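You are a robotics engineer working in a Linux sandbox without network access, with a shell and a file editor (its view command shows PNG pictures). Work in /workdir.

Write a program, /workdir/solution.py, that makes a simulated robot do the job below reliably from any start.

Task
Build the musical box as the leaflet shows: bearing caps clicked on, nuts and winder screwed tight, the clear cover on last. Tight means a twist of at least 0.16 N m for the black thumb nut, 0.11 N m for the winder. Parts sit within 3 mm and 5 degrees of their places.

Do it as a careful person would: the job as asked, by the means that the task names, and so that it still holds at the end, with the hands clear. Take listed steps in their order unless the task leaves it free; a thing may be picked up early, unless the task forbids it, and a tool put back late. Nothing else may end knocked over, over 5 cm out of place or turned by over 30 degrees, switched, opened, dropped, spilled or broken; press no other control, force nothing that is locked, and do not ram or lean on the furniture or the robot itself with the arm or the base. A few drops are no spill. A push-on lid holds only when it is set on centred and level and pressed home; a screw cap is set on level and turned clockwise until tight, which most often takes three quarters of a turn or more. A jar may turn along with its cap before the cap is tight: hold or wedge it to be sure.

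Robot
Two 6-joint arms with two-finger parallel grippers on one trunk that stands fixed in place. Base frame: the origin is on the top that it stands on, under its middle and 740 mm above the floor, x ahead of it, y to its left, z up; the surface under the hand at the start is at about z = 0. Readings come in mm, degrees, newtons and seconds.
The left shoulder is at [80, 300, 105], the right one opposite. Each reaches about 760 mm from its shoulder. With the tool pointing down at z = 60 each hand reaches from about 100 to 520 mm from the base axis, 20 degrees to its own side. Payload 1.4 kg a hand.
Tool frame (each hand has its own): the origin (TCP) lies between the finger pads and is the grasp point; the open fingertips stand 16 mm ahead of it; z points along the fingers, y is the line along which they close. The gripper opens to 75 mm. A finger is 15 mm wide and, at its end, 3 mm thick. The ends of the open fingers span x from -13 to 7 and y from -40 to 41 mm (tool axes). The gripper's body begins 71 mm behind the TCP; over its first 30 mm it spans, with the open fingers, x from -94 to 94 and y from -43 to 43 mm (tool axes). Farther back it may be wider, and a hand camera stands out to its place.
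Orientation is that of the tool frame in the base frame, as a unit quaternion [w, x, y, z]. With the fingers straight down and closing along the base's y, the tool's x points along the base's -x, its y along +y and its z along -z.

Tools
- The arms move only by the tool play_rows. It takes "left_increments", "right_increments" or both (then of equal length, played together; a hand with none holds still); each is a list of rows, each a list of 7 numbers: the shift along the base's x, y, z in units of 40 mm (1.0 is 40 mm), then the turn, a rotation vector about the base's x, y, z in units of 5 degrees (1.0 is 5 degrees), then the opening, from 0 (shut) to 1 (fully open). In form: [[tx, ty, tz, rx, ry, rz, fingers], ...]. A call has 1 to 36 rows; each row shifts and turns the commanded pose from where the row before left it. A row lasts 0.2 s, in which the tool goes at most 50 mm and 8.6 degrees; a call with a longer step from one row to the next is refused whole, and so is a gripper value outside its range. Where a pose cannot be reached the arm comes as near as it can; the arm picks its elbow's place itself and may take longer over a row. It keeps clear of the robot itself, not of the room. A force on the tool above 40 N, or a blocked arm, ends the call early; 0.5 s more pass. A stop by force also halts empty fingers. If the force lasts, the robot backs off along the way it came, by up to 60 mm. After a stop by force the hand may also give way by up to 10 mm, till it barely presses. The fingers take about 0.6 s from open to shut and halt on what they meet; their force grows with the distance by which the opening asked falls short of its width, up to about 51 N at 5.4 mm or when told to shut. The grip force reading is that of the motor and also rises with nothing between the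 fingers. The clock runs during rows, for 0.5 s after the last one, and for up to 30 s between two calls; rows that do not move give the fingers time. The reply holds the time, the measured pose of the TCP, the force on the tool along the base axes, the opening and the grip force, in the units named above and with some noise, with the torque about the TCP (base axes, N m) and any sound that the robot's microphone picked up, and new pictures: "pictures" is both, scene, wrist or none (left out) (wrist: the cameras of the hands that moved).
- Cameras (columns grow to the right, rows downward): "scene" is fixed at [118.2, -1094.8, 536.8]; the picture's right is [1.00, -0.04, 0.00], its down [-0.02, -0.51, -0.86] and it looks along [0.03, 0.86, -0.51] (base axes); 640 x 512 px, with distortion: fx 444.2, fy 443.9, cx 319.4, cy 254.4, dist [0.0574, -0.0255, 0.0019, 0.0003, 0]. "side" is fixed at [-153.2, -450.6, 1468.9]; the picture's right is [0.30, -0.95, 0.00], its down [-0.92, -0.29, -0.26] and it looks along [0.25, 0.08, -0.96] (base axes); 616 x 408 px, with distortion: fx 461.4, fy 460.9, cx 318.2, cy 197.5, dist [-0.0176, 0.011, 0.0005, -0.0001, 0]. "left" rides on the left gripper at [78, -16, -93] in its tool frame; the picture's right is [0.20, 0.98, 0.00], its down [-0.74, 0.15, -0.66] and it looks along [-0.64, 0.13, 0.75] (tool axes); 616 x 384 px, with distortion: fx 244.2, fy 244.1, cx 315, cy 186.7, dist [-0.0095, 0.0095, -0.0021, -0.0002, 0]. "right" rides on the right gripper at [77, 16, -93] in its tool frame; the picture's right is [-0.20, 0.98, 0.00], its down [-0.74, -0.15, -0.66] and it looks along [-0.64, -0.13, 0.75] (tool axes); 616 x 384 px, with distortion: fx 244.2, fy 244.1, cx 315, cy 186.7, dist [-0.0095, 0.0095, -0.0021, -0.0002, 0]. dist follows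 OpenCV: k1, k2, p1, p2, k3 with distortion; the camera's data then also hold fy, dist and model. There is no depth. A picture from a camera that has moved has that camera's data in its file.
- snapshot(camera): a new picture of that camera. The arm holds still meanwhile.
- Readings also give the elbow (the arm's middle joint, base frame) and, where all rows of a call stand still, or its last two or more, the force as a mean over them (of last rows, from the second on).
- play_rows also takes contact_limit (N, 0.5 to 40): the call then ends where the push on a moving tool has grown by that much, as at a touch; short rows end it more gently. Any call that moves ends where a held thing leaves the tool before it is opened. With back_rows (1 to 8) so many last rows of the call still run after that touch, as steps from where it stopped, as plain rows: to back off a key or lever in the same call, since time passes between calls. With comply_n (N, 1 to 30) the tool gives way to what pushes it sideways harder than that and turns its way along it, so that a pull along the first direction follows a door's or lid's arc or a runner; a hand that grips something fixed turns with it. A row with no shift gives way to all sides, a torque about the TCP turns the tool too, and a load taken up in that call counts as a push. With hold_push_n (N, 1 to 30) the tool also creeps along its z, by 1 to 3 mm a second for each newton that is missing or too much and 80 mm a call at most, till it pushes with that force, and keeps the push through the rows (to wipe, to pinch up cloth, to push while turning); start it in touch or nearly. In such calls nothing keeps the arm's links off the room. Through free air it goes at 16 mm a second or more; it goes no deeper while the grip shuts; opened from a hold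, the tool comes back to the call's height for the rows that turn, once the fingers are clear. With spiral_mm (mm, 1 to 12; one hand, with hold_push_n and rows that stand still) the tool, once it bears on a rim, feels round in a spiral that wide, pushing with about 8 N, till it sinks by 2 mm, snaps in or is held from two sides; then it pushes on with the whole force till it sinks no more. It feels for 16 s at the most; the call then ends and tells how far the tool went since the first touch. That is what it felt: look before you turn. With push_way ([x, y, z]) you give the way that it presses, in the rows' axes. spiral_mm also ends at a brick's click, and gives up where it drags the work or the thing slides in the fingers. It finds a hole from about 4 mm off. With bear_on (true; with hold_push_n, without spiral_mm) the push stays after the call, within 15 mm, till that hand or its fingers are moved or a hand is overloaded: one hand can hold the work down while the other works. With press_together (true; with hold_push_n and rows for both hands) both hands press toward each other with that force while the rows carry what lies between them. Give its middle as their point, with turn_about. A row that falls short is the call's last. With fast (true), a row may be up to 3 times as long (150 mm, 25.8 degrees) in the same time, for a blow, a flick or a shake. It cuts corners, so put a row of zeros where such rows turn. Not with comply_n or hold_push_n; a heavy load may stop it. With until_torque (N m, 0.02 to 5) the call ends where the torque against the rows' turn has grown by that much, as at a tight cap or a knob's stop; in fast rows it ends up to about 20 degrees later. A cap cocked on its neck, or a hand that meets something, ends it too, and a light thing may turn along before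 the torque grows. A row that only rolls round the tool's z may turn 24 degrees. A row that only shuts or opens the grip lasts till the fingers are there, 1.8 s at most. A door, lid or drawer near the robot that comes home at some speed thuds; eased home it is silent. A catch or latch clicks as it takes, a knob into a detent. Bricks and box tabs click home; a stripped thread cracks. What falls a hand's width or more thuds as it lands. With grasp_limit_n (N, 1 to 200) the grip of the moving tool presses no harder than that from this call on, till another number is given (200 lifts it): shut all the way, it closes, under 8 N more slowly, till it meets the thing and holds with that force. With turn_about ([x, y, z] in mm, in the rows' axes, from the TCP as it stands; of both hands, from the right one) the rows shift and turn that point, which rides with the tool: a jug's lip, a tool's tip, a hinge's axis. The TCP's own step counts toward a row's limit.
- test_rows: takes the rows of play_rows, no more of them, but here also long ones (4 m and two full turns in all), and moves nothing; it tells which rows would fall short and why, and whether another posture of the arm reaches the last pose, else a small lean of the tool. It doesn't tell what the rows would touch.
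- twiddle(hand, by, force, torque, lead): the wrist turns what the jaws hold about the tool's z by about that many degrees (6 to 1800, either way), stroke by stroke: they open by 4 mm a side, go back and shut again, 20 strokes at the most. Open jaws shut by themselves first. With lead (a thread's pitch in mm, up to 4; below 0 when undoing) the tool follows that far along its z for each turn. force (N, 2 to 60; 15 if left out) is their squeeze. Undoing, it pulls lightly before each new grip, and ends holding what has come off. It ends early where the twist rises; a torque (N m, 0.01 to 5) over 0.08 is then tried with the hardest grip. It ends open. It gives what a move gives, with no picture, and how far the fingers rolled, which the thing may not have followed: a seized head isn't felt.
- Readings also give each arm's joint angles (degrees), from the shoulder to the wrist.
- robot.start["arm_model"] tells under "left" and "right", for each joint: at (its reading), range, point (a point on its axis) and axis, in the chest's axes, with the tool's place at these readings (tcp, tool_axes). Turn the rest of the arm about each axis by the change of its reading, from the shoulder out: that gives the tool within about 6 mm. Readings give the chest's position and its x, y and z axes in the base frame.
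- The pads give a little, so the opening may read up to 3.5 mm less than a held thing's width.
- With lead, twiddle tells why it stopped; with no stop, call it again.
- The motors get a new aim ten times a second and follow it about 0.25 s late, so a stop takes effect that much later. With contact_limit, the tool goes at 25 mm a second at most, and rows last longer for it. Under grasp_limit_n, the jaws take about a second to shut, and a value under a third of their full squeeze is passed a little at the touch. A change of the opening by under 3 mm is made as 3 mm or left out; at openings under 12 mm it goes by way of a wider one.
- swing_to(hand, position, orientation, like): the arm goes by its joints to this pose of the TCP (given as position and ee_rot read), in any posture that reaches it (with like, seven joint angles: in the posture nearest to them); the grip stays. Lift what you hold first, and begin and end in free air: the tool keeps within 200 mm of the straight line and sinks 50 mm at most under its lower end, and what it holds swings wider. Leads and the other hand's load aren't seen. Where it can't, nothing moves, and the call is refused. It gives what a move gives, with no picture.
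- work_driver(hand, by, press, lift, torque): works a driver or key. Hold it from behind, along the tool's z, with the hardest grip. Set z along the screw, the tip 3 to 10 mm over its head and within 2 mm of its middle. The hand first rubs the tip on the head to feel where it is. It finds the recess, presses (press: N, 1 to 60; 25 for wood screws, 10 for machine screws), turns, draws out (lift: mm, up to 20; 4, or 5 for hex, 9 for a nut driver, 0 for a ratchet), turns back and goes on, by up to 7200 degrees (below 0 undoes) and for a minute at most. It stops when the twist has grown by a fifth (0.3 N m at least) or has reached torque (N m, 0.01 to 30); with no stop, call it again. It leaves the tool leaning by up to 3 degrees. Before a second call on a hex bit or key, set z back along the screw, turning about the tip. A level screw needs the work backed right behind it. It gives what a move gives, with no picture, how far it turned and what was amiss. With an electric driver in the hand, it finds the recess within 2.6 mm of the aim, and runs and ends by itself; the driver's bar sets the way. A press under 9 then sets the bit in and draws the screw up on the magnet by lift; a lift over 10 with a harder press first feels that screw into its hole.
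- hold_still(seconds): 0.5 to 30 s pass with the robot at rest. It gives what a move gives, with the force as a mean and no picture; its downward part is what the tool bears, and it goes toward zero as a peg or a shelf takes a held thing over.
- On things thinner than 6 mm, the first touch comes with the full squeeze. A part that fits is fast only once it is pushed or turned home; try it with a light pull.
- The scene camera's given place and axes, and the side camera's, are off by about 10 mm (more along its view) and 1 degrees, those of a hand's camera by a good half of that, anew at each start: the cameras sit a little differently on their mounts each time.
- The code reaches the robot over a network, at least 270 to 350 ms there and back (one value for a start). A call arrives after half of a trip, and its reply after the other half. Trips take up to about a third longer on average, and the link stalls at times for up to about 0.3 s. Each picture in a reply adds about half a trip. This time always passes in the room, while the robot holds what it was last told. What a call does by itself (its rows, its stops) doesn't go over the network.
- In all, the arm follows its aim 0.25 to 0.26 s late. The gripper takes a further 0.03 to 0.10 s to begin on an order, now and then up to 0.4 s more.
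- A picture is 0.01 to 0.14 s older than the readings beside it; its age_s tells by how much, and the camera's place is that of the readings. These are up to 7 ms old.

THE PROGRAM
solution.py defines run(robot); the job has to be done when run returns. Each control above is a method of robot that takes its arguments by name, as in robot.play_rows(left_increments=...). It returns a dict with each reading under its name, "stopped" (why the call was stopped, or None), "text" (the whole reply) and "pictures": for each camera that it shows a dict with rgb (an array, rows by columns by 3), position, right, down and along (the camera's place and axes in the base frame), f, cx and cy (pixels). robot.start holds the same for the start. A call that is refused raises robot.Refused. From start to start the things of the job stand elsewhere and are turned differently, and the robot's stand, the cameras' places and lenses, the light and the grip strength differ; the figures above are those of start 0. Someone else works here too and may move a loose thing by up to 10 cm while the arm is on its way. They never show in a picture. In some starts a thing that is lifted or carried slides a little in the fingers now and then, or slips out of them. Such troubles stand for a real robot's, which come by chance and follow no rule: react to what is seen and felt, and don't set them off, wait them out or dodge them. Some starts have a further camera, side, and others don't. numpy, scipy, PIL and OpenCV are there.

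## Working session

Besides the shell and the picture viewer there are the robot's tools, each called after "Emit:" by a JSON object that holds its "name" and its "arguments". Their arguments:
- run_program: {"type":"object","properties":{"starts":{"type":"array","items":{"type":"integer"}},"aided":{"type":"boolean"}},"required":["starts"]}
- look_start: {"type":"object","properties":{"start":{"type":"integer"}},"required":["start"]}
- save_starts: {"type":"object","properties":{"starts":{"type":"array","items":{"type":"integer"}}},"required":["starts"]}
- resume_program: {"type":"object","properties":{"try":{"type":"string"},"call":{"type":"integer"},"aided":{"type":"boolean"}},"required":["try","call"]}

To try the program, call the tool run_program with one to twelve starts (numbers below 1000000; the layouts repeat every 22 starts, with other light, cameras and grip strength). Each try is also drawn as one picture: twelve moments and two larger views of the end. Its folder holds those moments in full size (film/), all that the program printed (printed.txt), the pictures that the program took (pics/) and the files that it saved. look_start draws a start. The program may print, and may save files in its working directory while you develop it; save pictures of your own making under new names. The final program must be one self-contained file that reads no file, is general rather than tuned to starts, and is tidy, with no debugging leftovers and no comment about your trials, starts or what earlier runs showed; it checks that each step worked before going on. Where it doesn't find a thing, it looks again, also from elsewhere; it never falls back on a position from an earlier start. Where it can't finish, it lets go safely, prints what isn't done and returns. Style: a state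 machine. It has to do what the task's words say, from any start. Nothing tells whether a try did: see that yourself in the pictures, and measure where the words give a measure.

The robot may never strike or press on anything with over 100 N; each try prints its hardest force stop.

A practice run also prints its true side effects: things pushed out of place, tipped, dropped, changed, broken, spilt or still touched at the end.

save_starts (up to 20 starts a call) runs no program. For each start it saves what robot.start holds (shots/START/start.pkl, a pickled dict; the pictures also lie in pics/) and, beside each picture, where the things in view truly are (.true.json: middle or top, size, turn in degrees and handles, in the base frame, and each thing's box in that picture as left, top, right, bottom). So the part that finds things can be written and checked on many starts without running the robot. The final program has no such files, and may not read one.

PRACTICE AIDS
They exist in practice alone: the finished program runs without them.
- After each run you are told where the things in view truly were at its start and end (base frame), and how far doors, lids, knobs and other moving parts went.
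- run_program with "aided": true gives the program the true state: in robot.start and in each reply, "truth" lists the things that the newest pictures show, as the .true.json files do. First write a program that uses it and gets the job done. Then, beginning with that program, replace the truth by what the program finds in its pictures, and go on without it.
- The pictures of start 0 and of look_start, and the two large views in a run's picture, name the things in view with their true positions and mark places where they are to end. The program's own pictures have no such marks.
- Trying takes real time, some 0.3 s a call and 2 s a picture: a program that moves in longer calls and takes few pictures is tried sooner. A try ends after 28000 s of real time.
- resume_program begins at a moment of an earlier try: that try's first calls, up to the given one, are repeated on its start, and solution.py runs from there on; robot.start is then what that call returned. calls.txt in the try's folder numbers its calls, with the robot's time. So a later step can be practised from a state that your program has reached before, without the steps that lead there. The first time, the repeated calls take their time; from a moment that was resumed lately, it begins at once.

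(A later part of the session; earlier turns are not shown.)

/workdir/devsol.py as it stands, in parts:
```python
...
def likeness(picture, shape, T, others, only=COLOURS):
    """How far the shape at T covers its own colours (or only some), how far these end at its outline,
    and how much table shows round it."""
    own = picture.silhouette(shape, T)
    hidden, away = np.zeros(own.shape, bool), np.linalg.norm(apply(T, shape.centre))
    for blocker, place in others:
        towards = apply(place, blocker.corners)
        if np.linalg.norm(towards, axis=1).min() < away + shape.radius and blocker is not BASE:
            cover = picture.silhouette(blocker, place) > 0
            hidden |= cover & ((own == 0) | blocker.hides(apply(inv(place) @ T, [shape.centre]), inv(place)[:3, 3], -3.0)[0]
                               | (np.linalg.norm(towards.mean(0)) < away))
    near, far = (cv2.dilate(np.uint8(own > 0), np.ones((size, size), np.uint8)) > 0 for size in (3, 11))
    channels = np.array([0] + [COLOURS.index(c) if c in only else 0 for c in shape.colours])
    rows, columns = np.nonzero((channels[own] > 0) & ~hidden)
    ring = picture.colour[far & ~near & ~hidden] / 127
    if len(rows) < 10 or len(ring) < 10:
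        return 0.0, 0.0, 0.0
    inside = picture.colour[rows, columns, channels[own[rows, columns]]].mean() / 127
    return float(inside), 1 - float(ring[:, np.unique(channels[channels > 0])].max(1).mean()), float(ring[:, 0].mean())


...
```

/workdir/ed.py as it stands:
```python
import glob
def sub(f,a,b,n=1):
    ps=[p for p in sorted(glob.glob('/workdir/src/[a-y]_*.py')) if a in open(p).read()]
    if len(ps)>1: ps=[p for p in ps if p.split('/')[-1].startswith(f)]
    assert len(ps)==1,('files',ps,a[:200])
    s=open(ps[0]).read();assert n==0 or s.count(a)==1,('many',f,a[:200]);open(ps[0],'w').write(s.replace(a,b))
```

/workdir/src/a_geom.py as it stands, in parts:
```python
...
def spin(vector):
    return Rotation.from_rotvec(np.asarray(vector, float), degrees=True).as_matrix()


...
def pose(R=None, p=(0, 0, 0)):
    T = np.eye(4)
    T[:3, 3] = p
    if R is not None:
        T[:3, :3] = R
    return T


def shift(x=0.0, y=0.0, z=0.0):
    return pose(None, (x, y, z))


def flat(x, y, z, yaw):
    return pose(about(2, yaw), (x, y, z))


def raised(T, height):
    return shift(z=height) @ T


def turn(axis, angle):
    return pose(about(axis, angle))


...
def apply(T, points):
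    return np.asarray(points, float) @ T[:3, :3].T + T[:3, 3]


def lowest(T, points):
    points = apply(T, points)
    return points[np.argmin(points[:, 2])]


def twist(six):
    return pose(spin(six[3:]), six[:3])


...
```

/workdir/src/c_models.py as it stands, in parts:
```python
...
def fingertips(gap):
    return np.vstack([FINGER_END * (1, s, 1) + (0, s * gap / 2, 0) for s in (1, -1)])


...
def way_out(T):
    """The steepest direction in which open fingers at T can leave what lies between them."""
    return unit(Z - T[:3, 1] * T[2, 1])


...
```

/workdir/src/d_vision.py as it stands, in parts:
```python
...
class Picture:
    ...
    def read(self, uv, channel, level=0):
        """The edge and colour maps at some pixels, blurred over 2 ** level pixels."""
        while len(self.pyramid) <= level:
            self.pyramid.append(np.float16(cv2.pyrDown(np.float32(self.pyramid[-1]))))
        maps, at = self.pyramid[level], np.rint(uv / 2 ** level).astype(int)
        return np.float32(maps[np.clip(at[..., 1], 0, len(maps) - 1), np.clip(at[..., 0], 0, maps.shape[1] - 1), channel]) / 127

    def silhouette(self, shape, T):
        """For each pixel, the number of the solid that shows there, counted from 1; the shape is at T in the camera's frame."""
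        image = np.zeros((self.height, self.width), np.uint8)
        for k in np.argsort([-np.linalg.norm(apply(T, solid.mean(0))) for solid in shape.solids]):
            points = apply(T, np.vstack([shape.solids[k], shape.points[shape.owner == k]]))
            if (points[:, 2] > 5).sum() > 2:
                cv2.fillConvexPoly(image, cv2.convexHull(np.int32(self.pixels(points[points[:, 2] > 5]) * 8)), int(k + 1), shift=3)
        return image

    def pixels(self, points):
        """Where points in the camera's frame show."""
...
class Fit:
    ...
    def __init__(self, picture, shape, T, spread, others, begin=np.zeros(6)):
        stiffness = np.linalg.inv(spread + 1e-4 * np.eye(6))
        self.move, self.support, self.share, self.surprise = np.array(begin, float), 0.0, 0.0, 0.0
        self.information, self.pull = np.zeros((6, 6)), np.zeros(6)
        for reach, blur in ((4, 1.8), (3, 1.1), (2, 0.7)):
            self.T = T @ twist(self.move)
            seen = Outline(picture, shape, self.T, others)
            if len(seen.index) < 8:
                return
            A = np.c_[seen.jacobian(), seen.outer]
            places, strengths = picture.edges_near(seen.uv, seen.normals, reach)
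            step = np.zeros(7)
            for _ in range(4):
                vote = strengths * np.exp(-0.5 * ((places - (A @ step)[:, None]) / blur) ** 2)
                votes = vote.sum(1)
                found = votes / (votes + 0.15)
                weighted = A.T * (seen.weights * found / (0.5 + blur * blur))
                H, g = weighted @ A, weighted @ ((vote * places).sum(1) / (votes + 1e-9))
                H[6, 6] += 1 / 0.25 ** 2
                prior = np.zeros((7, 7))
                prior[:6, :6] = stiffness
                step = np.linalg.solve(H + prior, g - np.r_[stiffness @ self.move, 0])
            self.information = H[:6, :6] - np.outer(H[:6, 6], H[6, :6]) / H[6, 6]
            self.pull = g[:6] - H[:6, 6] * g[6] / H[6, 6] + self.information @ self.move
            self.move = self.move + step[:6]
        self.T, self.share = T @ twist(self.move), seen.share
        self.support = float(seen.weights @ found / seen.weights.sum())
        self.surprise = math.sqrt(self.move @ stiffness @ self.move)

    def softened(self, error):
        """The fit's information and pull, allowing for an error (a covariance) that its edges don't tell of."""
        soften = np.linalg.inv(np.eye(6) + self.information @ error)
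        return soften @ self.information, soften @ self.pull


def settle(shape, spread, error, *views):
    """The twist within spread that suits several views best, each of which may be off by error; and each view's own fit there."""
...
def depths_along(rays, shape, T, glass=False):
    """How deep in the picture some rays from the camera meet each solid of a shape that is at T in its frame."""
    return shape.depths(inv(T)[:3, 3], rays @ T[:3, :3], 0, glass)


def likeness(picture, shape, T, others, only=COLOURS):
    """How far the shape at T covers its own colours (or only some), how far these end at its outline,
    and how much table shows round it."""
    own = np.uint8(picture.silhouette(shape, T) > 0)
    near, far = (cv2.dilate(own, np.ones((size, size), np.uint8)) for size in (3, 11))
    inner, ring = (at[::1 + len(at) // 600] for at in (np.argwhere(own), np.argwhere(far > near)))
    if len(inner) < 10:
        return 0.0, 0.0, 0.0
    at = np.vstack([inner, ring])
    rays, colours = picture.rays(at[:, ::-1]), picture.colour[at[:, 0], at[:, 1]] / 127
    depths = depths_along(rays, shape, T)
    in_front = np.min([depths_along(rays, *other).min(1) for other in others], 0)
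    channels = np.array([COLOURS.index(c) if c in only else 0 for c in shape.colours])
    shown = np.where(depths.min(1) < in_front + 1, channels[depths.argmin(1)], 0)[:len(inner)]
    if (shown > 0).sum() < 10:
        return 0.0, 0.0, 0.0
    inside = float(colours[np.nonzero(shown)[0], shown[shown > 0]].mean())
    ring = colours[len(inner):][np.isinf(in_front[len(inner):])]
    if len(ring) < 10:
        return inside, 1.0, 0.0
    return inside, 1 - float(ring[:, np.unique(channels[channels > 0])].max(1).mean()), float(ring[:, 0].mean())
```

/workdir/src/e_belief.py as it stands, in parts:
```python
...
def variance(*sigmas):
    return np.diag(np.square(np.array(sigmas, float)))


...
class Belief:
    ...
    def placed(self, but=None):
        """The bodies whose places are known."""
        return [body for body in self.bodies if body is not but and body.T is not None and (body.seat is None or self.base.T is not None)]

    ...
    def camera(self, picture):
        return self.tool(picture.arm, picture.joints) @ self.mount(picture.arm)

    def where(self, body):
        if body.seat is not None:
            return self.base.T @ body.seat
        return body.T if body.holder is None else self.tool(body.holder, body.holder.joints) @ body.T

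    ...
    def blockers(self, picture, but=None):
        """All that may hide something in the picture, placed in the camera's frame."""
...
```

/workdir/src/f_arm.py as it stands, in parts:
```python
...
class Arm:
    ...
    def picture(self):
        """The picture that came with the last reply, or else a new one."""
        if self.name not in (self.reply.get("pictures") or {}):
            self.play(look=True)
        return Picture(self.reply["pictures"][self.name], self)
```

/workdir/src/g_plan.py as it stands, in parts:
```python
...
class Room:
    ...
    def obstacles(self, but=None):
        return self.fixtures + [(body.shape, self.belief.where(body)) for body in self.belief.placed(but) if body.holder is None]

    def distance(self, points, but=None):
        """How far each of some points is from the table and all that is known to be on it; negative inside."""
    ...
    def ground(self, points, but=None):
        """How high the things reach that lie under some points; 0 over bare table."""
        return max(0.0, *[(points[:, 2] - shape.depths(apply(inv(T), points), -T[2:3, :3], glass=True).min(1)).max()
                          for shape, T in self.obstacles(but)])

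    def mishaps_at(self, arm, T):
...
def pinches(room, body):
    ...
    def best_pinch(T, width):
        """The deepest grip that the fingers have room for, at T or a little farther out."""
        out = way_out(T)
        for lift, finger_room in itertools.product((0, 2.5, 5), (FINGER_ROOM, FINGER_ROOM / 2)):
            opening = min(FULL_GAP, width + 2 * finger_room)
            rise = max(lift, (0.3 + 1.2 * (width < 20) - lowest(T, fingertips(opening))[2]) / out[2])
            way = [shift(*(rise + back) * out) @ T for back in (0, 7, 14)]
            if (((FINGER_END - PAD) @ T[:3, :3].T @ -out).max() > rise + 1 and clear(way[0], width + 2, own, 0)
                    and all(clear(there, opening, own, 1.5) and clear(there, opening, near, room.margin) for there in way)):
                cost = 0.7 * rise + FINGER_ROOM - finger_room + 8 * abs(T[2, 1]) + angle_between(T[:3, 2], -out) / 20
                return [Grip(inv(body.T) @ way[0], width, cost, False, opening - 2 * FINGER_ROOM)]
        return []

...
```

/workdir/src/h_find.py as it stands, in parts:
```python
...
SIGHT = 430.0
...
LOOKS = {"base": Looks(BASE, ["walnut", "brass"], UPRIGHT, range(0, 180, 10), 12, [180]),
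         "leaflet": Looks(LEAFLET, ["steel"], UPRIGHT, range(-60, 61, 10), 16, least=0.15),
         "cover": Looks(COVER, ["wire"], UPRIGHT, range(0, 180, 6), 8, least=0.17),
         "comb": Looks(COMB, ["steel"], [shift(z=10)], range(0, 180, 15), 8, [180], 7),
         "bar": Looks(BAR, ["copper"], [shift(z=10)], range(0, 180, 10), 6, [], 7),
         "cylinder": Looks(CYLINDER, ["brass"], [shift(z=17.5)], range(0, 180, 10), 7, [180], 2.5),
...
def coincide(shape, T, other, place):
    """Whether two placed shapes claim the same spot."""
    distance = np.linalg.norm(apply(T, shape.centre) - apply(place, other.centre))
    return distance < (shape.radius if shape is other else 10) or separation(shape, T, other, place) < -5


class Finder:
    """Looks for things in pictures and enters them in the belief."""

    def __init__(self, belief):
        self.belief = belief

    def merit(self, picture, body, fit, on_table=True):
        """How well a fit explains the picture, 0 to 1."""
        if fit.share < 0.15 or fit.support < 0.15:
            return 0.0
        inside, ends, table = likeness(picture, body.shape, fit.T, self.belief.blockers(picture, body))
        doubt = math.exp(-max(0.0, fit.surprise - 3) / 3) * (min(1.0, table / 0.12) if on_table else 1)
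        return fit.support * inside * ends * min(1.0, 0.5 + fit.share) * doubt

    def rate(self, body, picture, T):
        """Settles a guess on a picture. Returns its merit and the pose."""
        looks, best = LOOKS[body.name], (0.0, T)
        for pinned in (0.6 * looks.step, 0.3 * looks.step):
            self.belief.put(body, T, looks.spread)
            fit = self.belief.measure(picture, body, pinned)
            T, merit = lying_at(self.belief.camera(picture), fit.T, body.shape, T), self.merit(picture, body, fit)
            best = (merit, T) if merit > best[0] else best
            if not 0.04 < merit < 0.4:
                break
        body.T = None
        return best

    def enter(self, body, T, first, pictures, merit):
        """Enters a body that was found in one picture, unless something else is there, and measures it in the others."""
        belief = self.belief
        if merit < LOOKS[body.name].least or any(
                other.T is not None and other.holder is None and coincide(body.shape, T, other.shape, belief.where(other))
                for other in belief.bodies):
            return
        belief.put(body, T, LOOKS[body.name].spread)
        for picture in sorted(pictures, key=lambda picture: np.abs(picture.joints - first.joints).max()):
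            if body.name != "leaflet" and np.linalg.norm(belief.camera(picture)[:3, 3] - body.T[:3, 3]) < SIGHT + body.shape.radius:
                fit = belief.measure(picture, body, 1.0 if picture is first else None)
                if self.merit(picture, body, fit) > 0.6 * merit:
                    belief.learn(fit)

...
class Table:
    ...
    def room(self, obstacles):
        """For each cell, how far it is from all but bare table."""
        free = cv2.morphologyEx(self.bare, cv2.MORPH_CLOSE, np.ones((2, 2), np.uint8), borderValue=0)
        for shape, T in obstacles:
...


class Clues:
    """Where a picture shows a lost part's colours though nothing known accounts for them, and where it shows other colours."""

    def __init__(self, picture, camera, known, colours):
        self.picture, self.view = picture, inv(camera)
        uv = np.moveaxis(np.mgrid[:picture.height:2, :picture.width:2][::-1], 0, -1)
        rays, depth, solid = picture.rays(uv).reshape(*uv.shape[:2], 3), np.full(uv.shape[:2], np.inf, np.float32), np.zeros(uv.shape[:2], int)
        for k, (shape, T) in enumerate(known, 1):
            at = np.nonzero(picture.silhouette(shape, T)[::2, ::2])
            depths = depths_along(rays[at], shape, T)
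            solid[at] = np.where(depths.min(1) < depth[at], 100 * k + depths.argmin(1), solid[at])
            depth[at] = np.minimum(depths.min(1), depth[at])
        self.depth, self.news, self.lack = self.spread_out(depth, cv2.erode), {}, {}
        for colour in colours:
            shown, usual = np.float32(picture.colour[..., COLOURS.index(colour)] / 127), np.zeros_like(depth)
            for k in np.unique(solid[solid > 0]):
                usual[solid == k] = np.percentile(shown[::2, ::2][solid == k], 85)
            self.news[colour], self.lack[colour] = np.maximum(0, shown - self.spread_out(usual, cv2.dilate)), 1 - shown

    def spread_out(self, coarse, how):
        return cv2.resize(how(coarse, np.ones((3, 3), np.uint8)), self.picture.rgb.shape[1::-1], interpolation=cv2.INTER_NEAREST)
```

```bash
cd /workdir && cat > /tmp/e3.py <<'EOF'
from ed import sub
sub('g', '''            rise = max(lift, (0.3 + 1.2 * (width < 20) - lowest(T, fingertips(opening))[2]) / out[2])
''', '''            rise = max(lift, (floor - lowest(T, fingertips(opening))[2]) / out[2])
''')
sub('g', '''        out = way_out(T)
''', '''        out, floor = way_out(T), np.clip(apply(T, PAD)[2] - 2.5, 0.3, 1.5)
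''')
sub('g', '''        """How high the things reach that lie under some points; 0 over bare table."""
        return max(0.0, *[(points[:, 2] - shape.depths(apply(inv(T), points), -T[2:3, :3], glass=True).min(1)).max()
                          for shape, T in self.obstacles(but)])
''', '''        """How high the things reach that lie under each of some points; 0 over bare table."""
        drops = [shape.depths(apply(inv(T), points), -T[2:3, :3], glass=True).min(1) for shape, T in self.obstacles(but)]
        return np.maximum(0, points[:, 2] - np.min(drops, 0))
''')
sub('h', '''class Finder:
    """Looks for things in pictures and enters them in the belief."""

    def __init__(self, belief):
        self.belief = belief

    def merit(self, picture, body, fit, on_table=True):
        """How well a fit explains the picture, 0 to 1."""
        if fit.share < 0.15 or fit.support < 0.15:
            return 0.0
        inside, ends, table = likeness(picture, body.shape, fit.T, self.belief.blockers(picture, body))
        doubt = math.exp(-max(0.0, fit.surprise - 3) / 3) * (min(1.0, table / 0.12) if on_table else 1)
        return fit.support * inside * ends * min(1.0, 0.5 + fit.share) * doubt
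''', '''class Finder:
    """Looks for things in pictures and enters them in the belief."""

    def __init__(self, belief):
        self.belief = belief
''')
sub('h', '''self.merit(picture, body, fit)
            best''', '''fit.merit(on_table=True)
            best''')
sub('h', '''if self.merit(picture, body, fit) > 0.6 * merit:''', '''if fit.merit(on_table=True) > 0.6 * merit:''')
sub('h', '''        if merit < LOOKS[body.name].least or any(
                other.T is not None and other.holder is None and coincide(body.shape, T, other.shape, belief.where(other))
                for other in belief.bodies):
            return''', '''        if merit < LOOKS[body.name].least or any(other.holder is None and coincide(body.shape, T, other.shape, belief.where(other))
                                                 for other in belief.placed()):
            return''')
sub('d', '''        self.move, self.support, self.share, self.surprise = np.array(begin, float), 0.0, 0.0, 0.0
''', '''        self.picture, self.shape, self.others = picture, shape, others
        self.move, self.support, self.share, self.surprise = np.array(begin, float), 0.0, 0.0, 0.0
''')
sub('d', '''    def softened(self, error):''', '''    def merit(self, on_table=False):
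        """How well the fit explains the picture, 0 to 1."""
        if self.share < 0.15 or self.support < 0.15:
            return 0.0
        inside, ends, table = likeness(self.picture, self.shape, self.T, self.others)
        doubt = math.exp(-max(0.0, self.surprise - 3) / 3) * (min(1.0, table / 0.12) if on_table else 1)
        return self.support * inside * ends * min(1.0, 0.5 + self.share) * doubt

    def softened(self, error):''')
sub('d', '''    def silhouette(self, shape, T):
        """For each pixel, the number of the solid that shows there, counted from 1; the shape is at T in the camera's frame."""
        image = np.zeros((self.height, self.width), np.uint8)
        for k in np.argsort([-np.linalg.norm(apply(T, solid.mean(0))) for solid in shape.solids]):
            points = apply(T, np.vstack([shape.solids[k], shape.points[shape.owner == k]]))
            if (points[:, 2] > 5).sum() > 2:
                cv2.fillConvexPoly(image, cv2.convexHull(np.int32(self.pixels(points[points[:, 2] > 5]) * 8)), int(k + 1), shift=3)
        return image
''', '''    def silhouette(self, shape, T, whole=False):
        """1 for the pixels that a shape's solids cover, or else its whole hull; the shape is at T in the camera's frame."""
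        image = np.zeros((self.height, self.width), np.uint8)
        for points in [shape.probes] if whole else [np.vstack([solid, shape.points[shape.owner == k]]) for k, solid in enumerate(shape.solids)]:
            points = apply(T, points)
            if (points[:, 2] > 5).sum() > 2:
                cv2.fillConvexPoly(image, cv2.convexHull(np.int32(self.pixels(points[points[:, 2] > 5]) * 8)), 1, shift=3)
        return image
''')
sub('d', '''    own = np.uint8(picture.silhouette(shape, T) > 0)
''', '''    own = picture.silhouette(shape, T)
''')
s = open('/workdir/src/h_find.py').read()
i = s.index('class Clues:')
s = s[:i] + '''# ---------------------------------------------------------------- seeking a part that may lie anyhow

TELLTALES = {"cylinder": "black", "brake": "red", "cover": "white"}
VIEW_ERROR = variance(0.5, 0.5, 0.5, 0.3, 0.3, 0.3)


def voxels(low, high, step):
    return np.stack(np.meshgrid(*(np.arange(a, b, step) for a, b in zip(low, high)), indexing="ij"), -1)


class Clues:
    """Where a picture shows a lost part's colours, and where nothing known accounts for them."""

    def __init__(self, room, picture, body):
        self.picture, self.view, self.others = picture, inv(room.belief.camera(picture)), room.belief.blockers(picture, body)
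        rays = picture.rays(np.moveaxis(np.mgrid[:picture.height:2, :picture.width:2][::-1], 0, -1))
        depth, solid = np.full(len(rays), np.inf, np.float32), np.zeros(len(rays), int)
        for k, (shape, T) in enumerate(self.others + [(shape, self.view @ T) for shape, T in room.fixtures], 1):
            covered = np.flatnonzero(picture.silhouette(shape, T, whole=True)[::2, ::2])
            for at in np.array_split(covered, 1 + len(covered) // 2000):
                depths = depths_along(rays[at], shape, T, glass=True)
                solid[at] = np.where(depths.min(1) < depth[at], 100 * k + depths.argmin(1), solid[at])
                depth[at] = np.minimum(depths.min(1), depth[at])
        self.depth, self.shown, self.news = self.spread_out(depth, cv2.erode), {}, {}
        for colour in set(body.shape.colours) - {""}:
            shown, usual = np.float32(picture.colour[..., COLOURS.index(colour)] / 127), np.zeros_like(depth)
            for k in np.unique(solid[solid > 0]):
                usual[solid == k] = np.percentile(shown[::2, ::2].flat[solid == k], 85)
            self.shown[colour], self.news[colour] = shown, np.maximum(0, shown - self.spread_out(usual, cv2.dilate))

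    def spread_out(self, coarse, how):
        coarse = how(coarse.reshape(self.picture.rgb[::2, ::2].shape[:2]), np.ones((3, 3), np.uint8))
        return cv2.resize(coarse, self.picture.rgb.shape[1::-1], interpolation=cv2.INTER_NEAREST)

    def of(self, T):
        return self.picture, self.view @ T, self.others

    def project(self, points):
        """Which of some points show, their pixels, and the pixels to a mm there."""
        seen = apply(self.view, points)
        uv = self.picture.pixels(seen)
        index = np.nonzero((seen[:, 2] > 40) & (seen[:, 2] < SIGHT) & self.picture.inside(uv, 2))[0]
        at = np.rint(uv[index]).astype(int)
        bare = seen[index, 2] < self.depth[at[:, 1], at[:, 0]] + 2
        return index[bare], at[bare], self.picture.K[0, 0] / seen[index[bare], 2]


def box_sums(image, at, half):
    """The sums and areas of an image's squares round some pixels."""
    (x0, y0), (x1, y1) = (np.clip(np.rint(at + 0.5 + side * (half[:, None] + 0.5)).astype(int), 0, image.shape[::-1]).T for side in (-1, 1))
    sums = cv2.integral(image)
    return np.array([sums[y1, x1] - sums[y0, x1] - sums[y1, x0] + sums[y0, x0], (x1 - x0) * (y1 - y0)])


class Seeker:
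    """Finds one part from the clues of several pictures, on whatever it has come to lie and whichever way up."""

    def __init__(self, room, body):
        self.room, self.body, self.shape, self.kind = room, body, body.shape, KINDS[body.name]
        self.random, self.colour = np.random.default_rng(0), TELLTALES.get(body.name) or max(body.shape.colours)
        points = self.shape.points
        self.outline = self.random.permutation(points[self.shape.colours[self.shape.owner] != ""])[:90]
        self.telltale = points[self.shape.colours[self.shape.owner] == self.colour]
        extents = np.sort(np.ptp(self.telltale, axis=0))
        self.inner, self.outer = max(3.0, 0.25 * extents[1]), 0.65 * np.linalg.norm(extents)

    def spot(self, clues, points, passed=()):
        """The one of some points at which the pictures agree best on a new patch of the telltale colour; or None.

        It is not near any of the passed ones."""
        total, count, least = np.zeros(len(points)), np.zeros(len(points)), np.ones(len(points))
        for clue in clues:
            index, at, scale = clue.project(points)
            middle, near, far = (box_sums(clue.news[self.colour], at, size * scale) for size in (self.inner, self.outer, 1.5 * self.outer))
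            total[index] += middle[0] / middle[1] - (far[0] - near[0]) / (far[1] - near[1] + 1)
            least[index] = np.minimum(least[index], np.divide(*box_sums(clue.shown[self.colour], at, self.inner * scale)))
            count[index] += 1
        score = total / (count + 1) * np.minimum(1, least / 0.35)
        for place in passed:
            score[np.linalg.norm(points - place, axis=1) < self.outer + 10] = 0
        best = np.nonzero(score > max(0.06, 0.3 * score.max()))[0]
        height = self.room.distance(points[best], self.body)
        score = score[best] * (height > 0) * np.exp(-np.maximum(0, height / np.linalg.norm(self.telltale, axis=1).max() - 0.5))
        return points[best[np.argmax(score)]] if score.max(initial=0) > 0.06 else None

    def occupancy(self, clues, points, step):
        """How much each point looks filled by the part in all pictures that show it, -1 to 1."""
        total, count, least = np.zeros(len(points)), np.zeros(len(points)), np.ones(len(points))
        for clue in clues:
            index, at, scale = clue.project(points)
            size = 1 + 2 * math.ceil(0.4 * step * np.median(np.r_[scale, 1]))
            image = np.max(list(clue.news.values()), 0) + np.max(list(clue.shown.values()), 0) - 1
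            value = cv2.blur(cv2.dilate(image, np.ones((size, size), np.uint8)), (size, size))[at[:, 1], at[:, 0]]
            total[index], count[index], least[index] = total[index] + value, count[index] + 1, np.minimum(least[index], value)
        field = (total + least * count) / (2 * count + 0.5)
        free = field > -0.3
        field[free] = np.minimum(field[free], 1 + 2 * self.room.distance(points[free], self.body) / step)
        return np.maximum(field, -1)

    def guesses(self, clues, point):
        """Poses in which the part fills what the pictures leave for it at a point: some for each way to lie, flat or tilted."""
        radius, random, found = self.shape.radius, self.random, []
        step, corner = max(1.2, radius / 16), point - 2 * radius
        grid = voxels(corner, point + 2 * radius, step)
        field = self.occupancy(clues, grid.reshape(-1, 3), step).reshape(grid.shape[:3])
        outline, telltale = self.outline - self.shape.centre, self.telltale - self.shape.centre

        def rate(R, middle):
            index = np.rint((outline @ np.swapaxes(R, 1, 2) + (middle - corner)[:, None]) / step).astype(int)
            return field[tuple(np.clip(index, 0, np.subtract(field.shape, 1)).T)].mean(0) - 0.1 * (middle[:, 2] - point[2]) / radius

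        for lie, tilt in itertools.product(self.kind.lies, (0, 1)):
            R = spin(random.normal(0, 25 * tilt, (4000, 3))) @ spin(random.uniform(0, 360, (4000, 1)) * Z) @ lie[:3, :3]
            inward = telltale.mean(0) + random.random((4000, 1)) * (random.choice(telltale, 4000) - telltale.mean(0))
            middle = point - np.einsum("kij,kj->ki", R, inward) + random.normal(0, 2, (4000, 3))
            best = np.argsort(-rate(R, middle))[:200]
            R, middle = R[best], middle[best]
            scores = rate(R, middle)
            for size in np.geomspace(2.5, 0.4, 50) * step:
                turned = spin(random.normal(0, 60 * size / radius, (200, 3)) * (tilt, tilt, 1)) @ R
                moved = middle + random.normal(0, 0.7 * size, (200, 3))
                new = rate(turned, moved)
                R[new > scores], middle[new > scores], scores = turned[new > scores], moved[new > scores], np.maximum(scores, new)
            poses = [(scores[i], pose(R[i], middle[i] - R[i] @ self.shape.centre)) for i in np.argsort(-scores)]
            for _ in range(4):
                found += poses[:1]
                poses = [(score, T) for score, T in poses if self.unlike(T, found[-1][1]) > 0.3 * radius]
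        found.sort(key=lambda entry: -entry[0])
        return [T for score, T in found if score > found[0][0] - 0.35]

    def unlike(self, a, b):
        """How many mm the part's points are apart in two poses, in its nearest twin turn."""
        points, twins = np.c_[self.outline[:20], np.ones(20)].T, self.kind.twins
        return np.linalg.norm((a @ twins - b) @ points, axis=1).mean(1).min()

    def lying_flat(self, T):
        """The pose near T in which the part lies flat on what is under it, or None."""
        ups = np.array([(T @ twin)[:3, :3] @ lie[2, :3] for twin in self.kind.twins for lie in self.kind.lies])
        up, middle = ups[np.argmax(ups[:, 2])], apply(T, self.shape.centre)
        level = shift(*middle) @ pose(spin(np.degrees(np.cross(up, Z)))) @ shift(*-middle) @ T
        points = apply(level, self.shape.probes)
        level = raised(level, (self.room.ground(points + 3 * Z, self.body) - points[:, 2]).max())
        return level if up[2] > 0.97 and self.unlike(T, level) < 2.5 else None

    def rate(self, clues, guess):
        """Settles a guess on the pictures. Returns its merit, the pose, and whether that is a flat one."""
        size = max(1.5, self.shape.radius / 16)
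        spread = variance(*[size] * 3, *[75 * size / self.shape.radius] * 3)
        move, fits = settle(self.shape, spread, VIEW_ERROR, *[clue.of(guess) for clue in clues])
        T, merits = guess @ twist(move), sorted(fit.merit() for fit in fits if fit.share > 0.15)
        level, merit = self.lying_flat(T), sum(merits) / (len(merits) + 0.3)
        if level is not None:
            return merit, level, True
        points = apply(T, self.shape.probes)
        gaps = self.room.distance(points, self.body)
        leans = (gaps[gaps < points[:, 2] - 0.01] < 3).any()
        return merit * (0.9 if leans else 0.7) * (0.6 + 0.4 * math.exp(-(gaps.min() / 3) ** 2)), T, False

    def enter(self, clues, point):
        """Enters the part in the belief if it lies at a point. Tells if it does."""
        merit, T, level = max((self.rate(clues, guess) for guess in self.guesses(clues, point)), key=lambda entry: entry[0])
        if merit > 0.55 * LOOKS[self.body.name].least:
            self.room.belief.put(self.body, T, variance(1, 1, 0.3, 0.3, 0.3, 3) if level else variance(1, 1, 1, 3, 3, 3))
        return self.body.T is not None
'''
open('/workdir/src/h_find.py', 'w').write(s)
EOF
PYTHONPATH=/workdir python3 /tmp/e3.py && echo ok
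```

```text
ok
```

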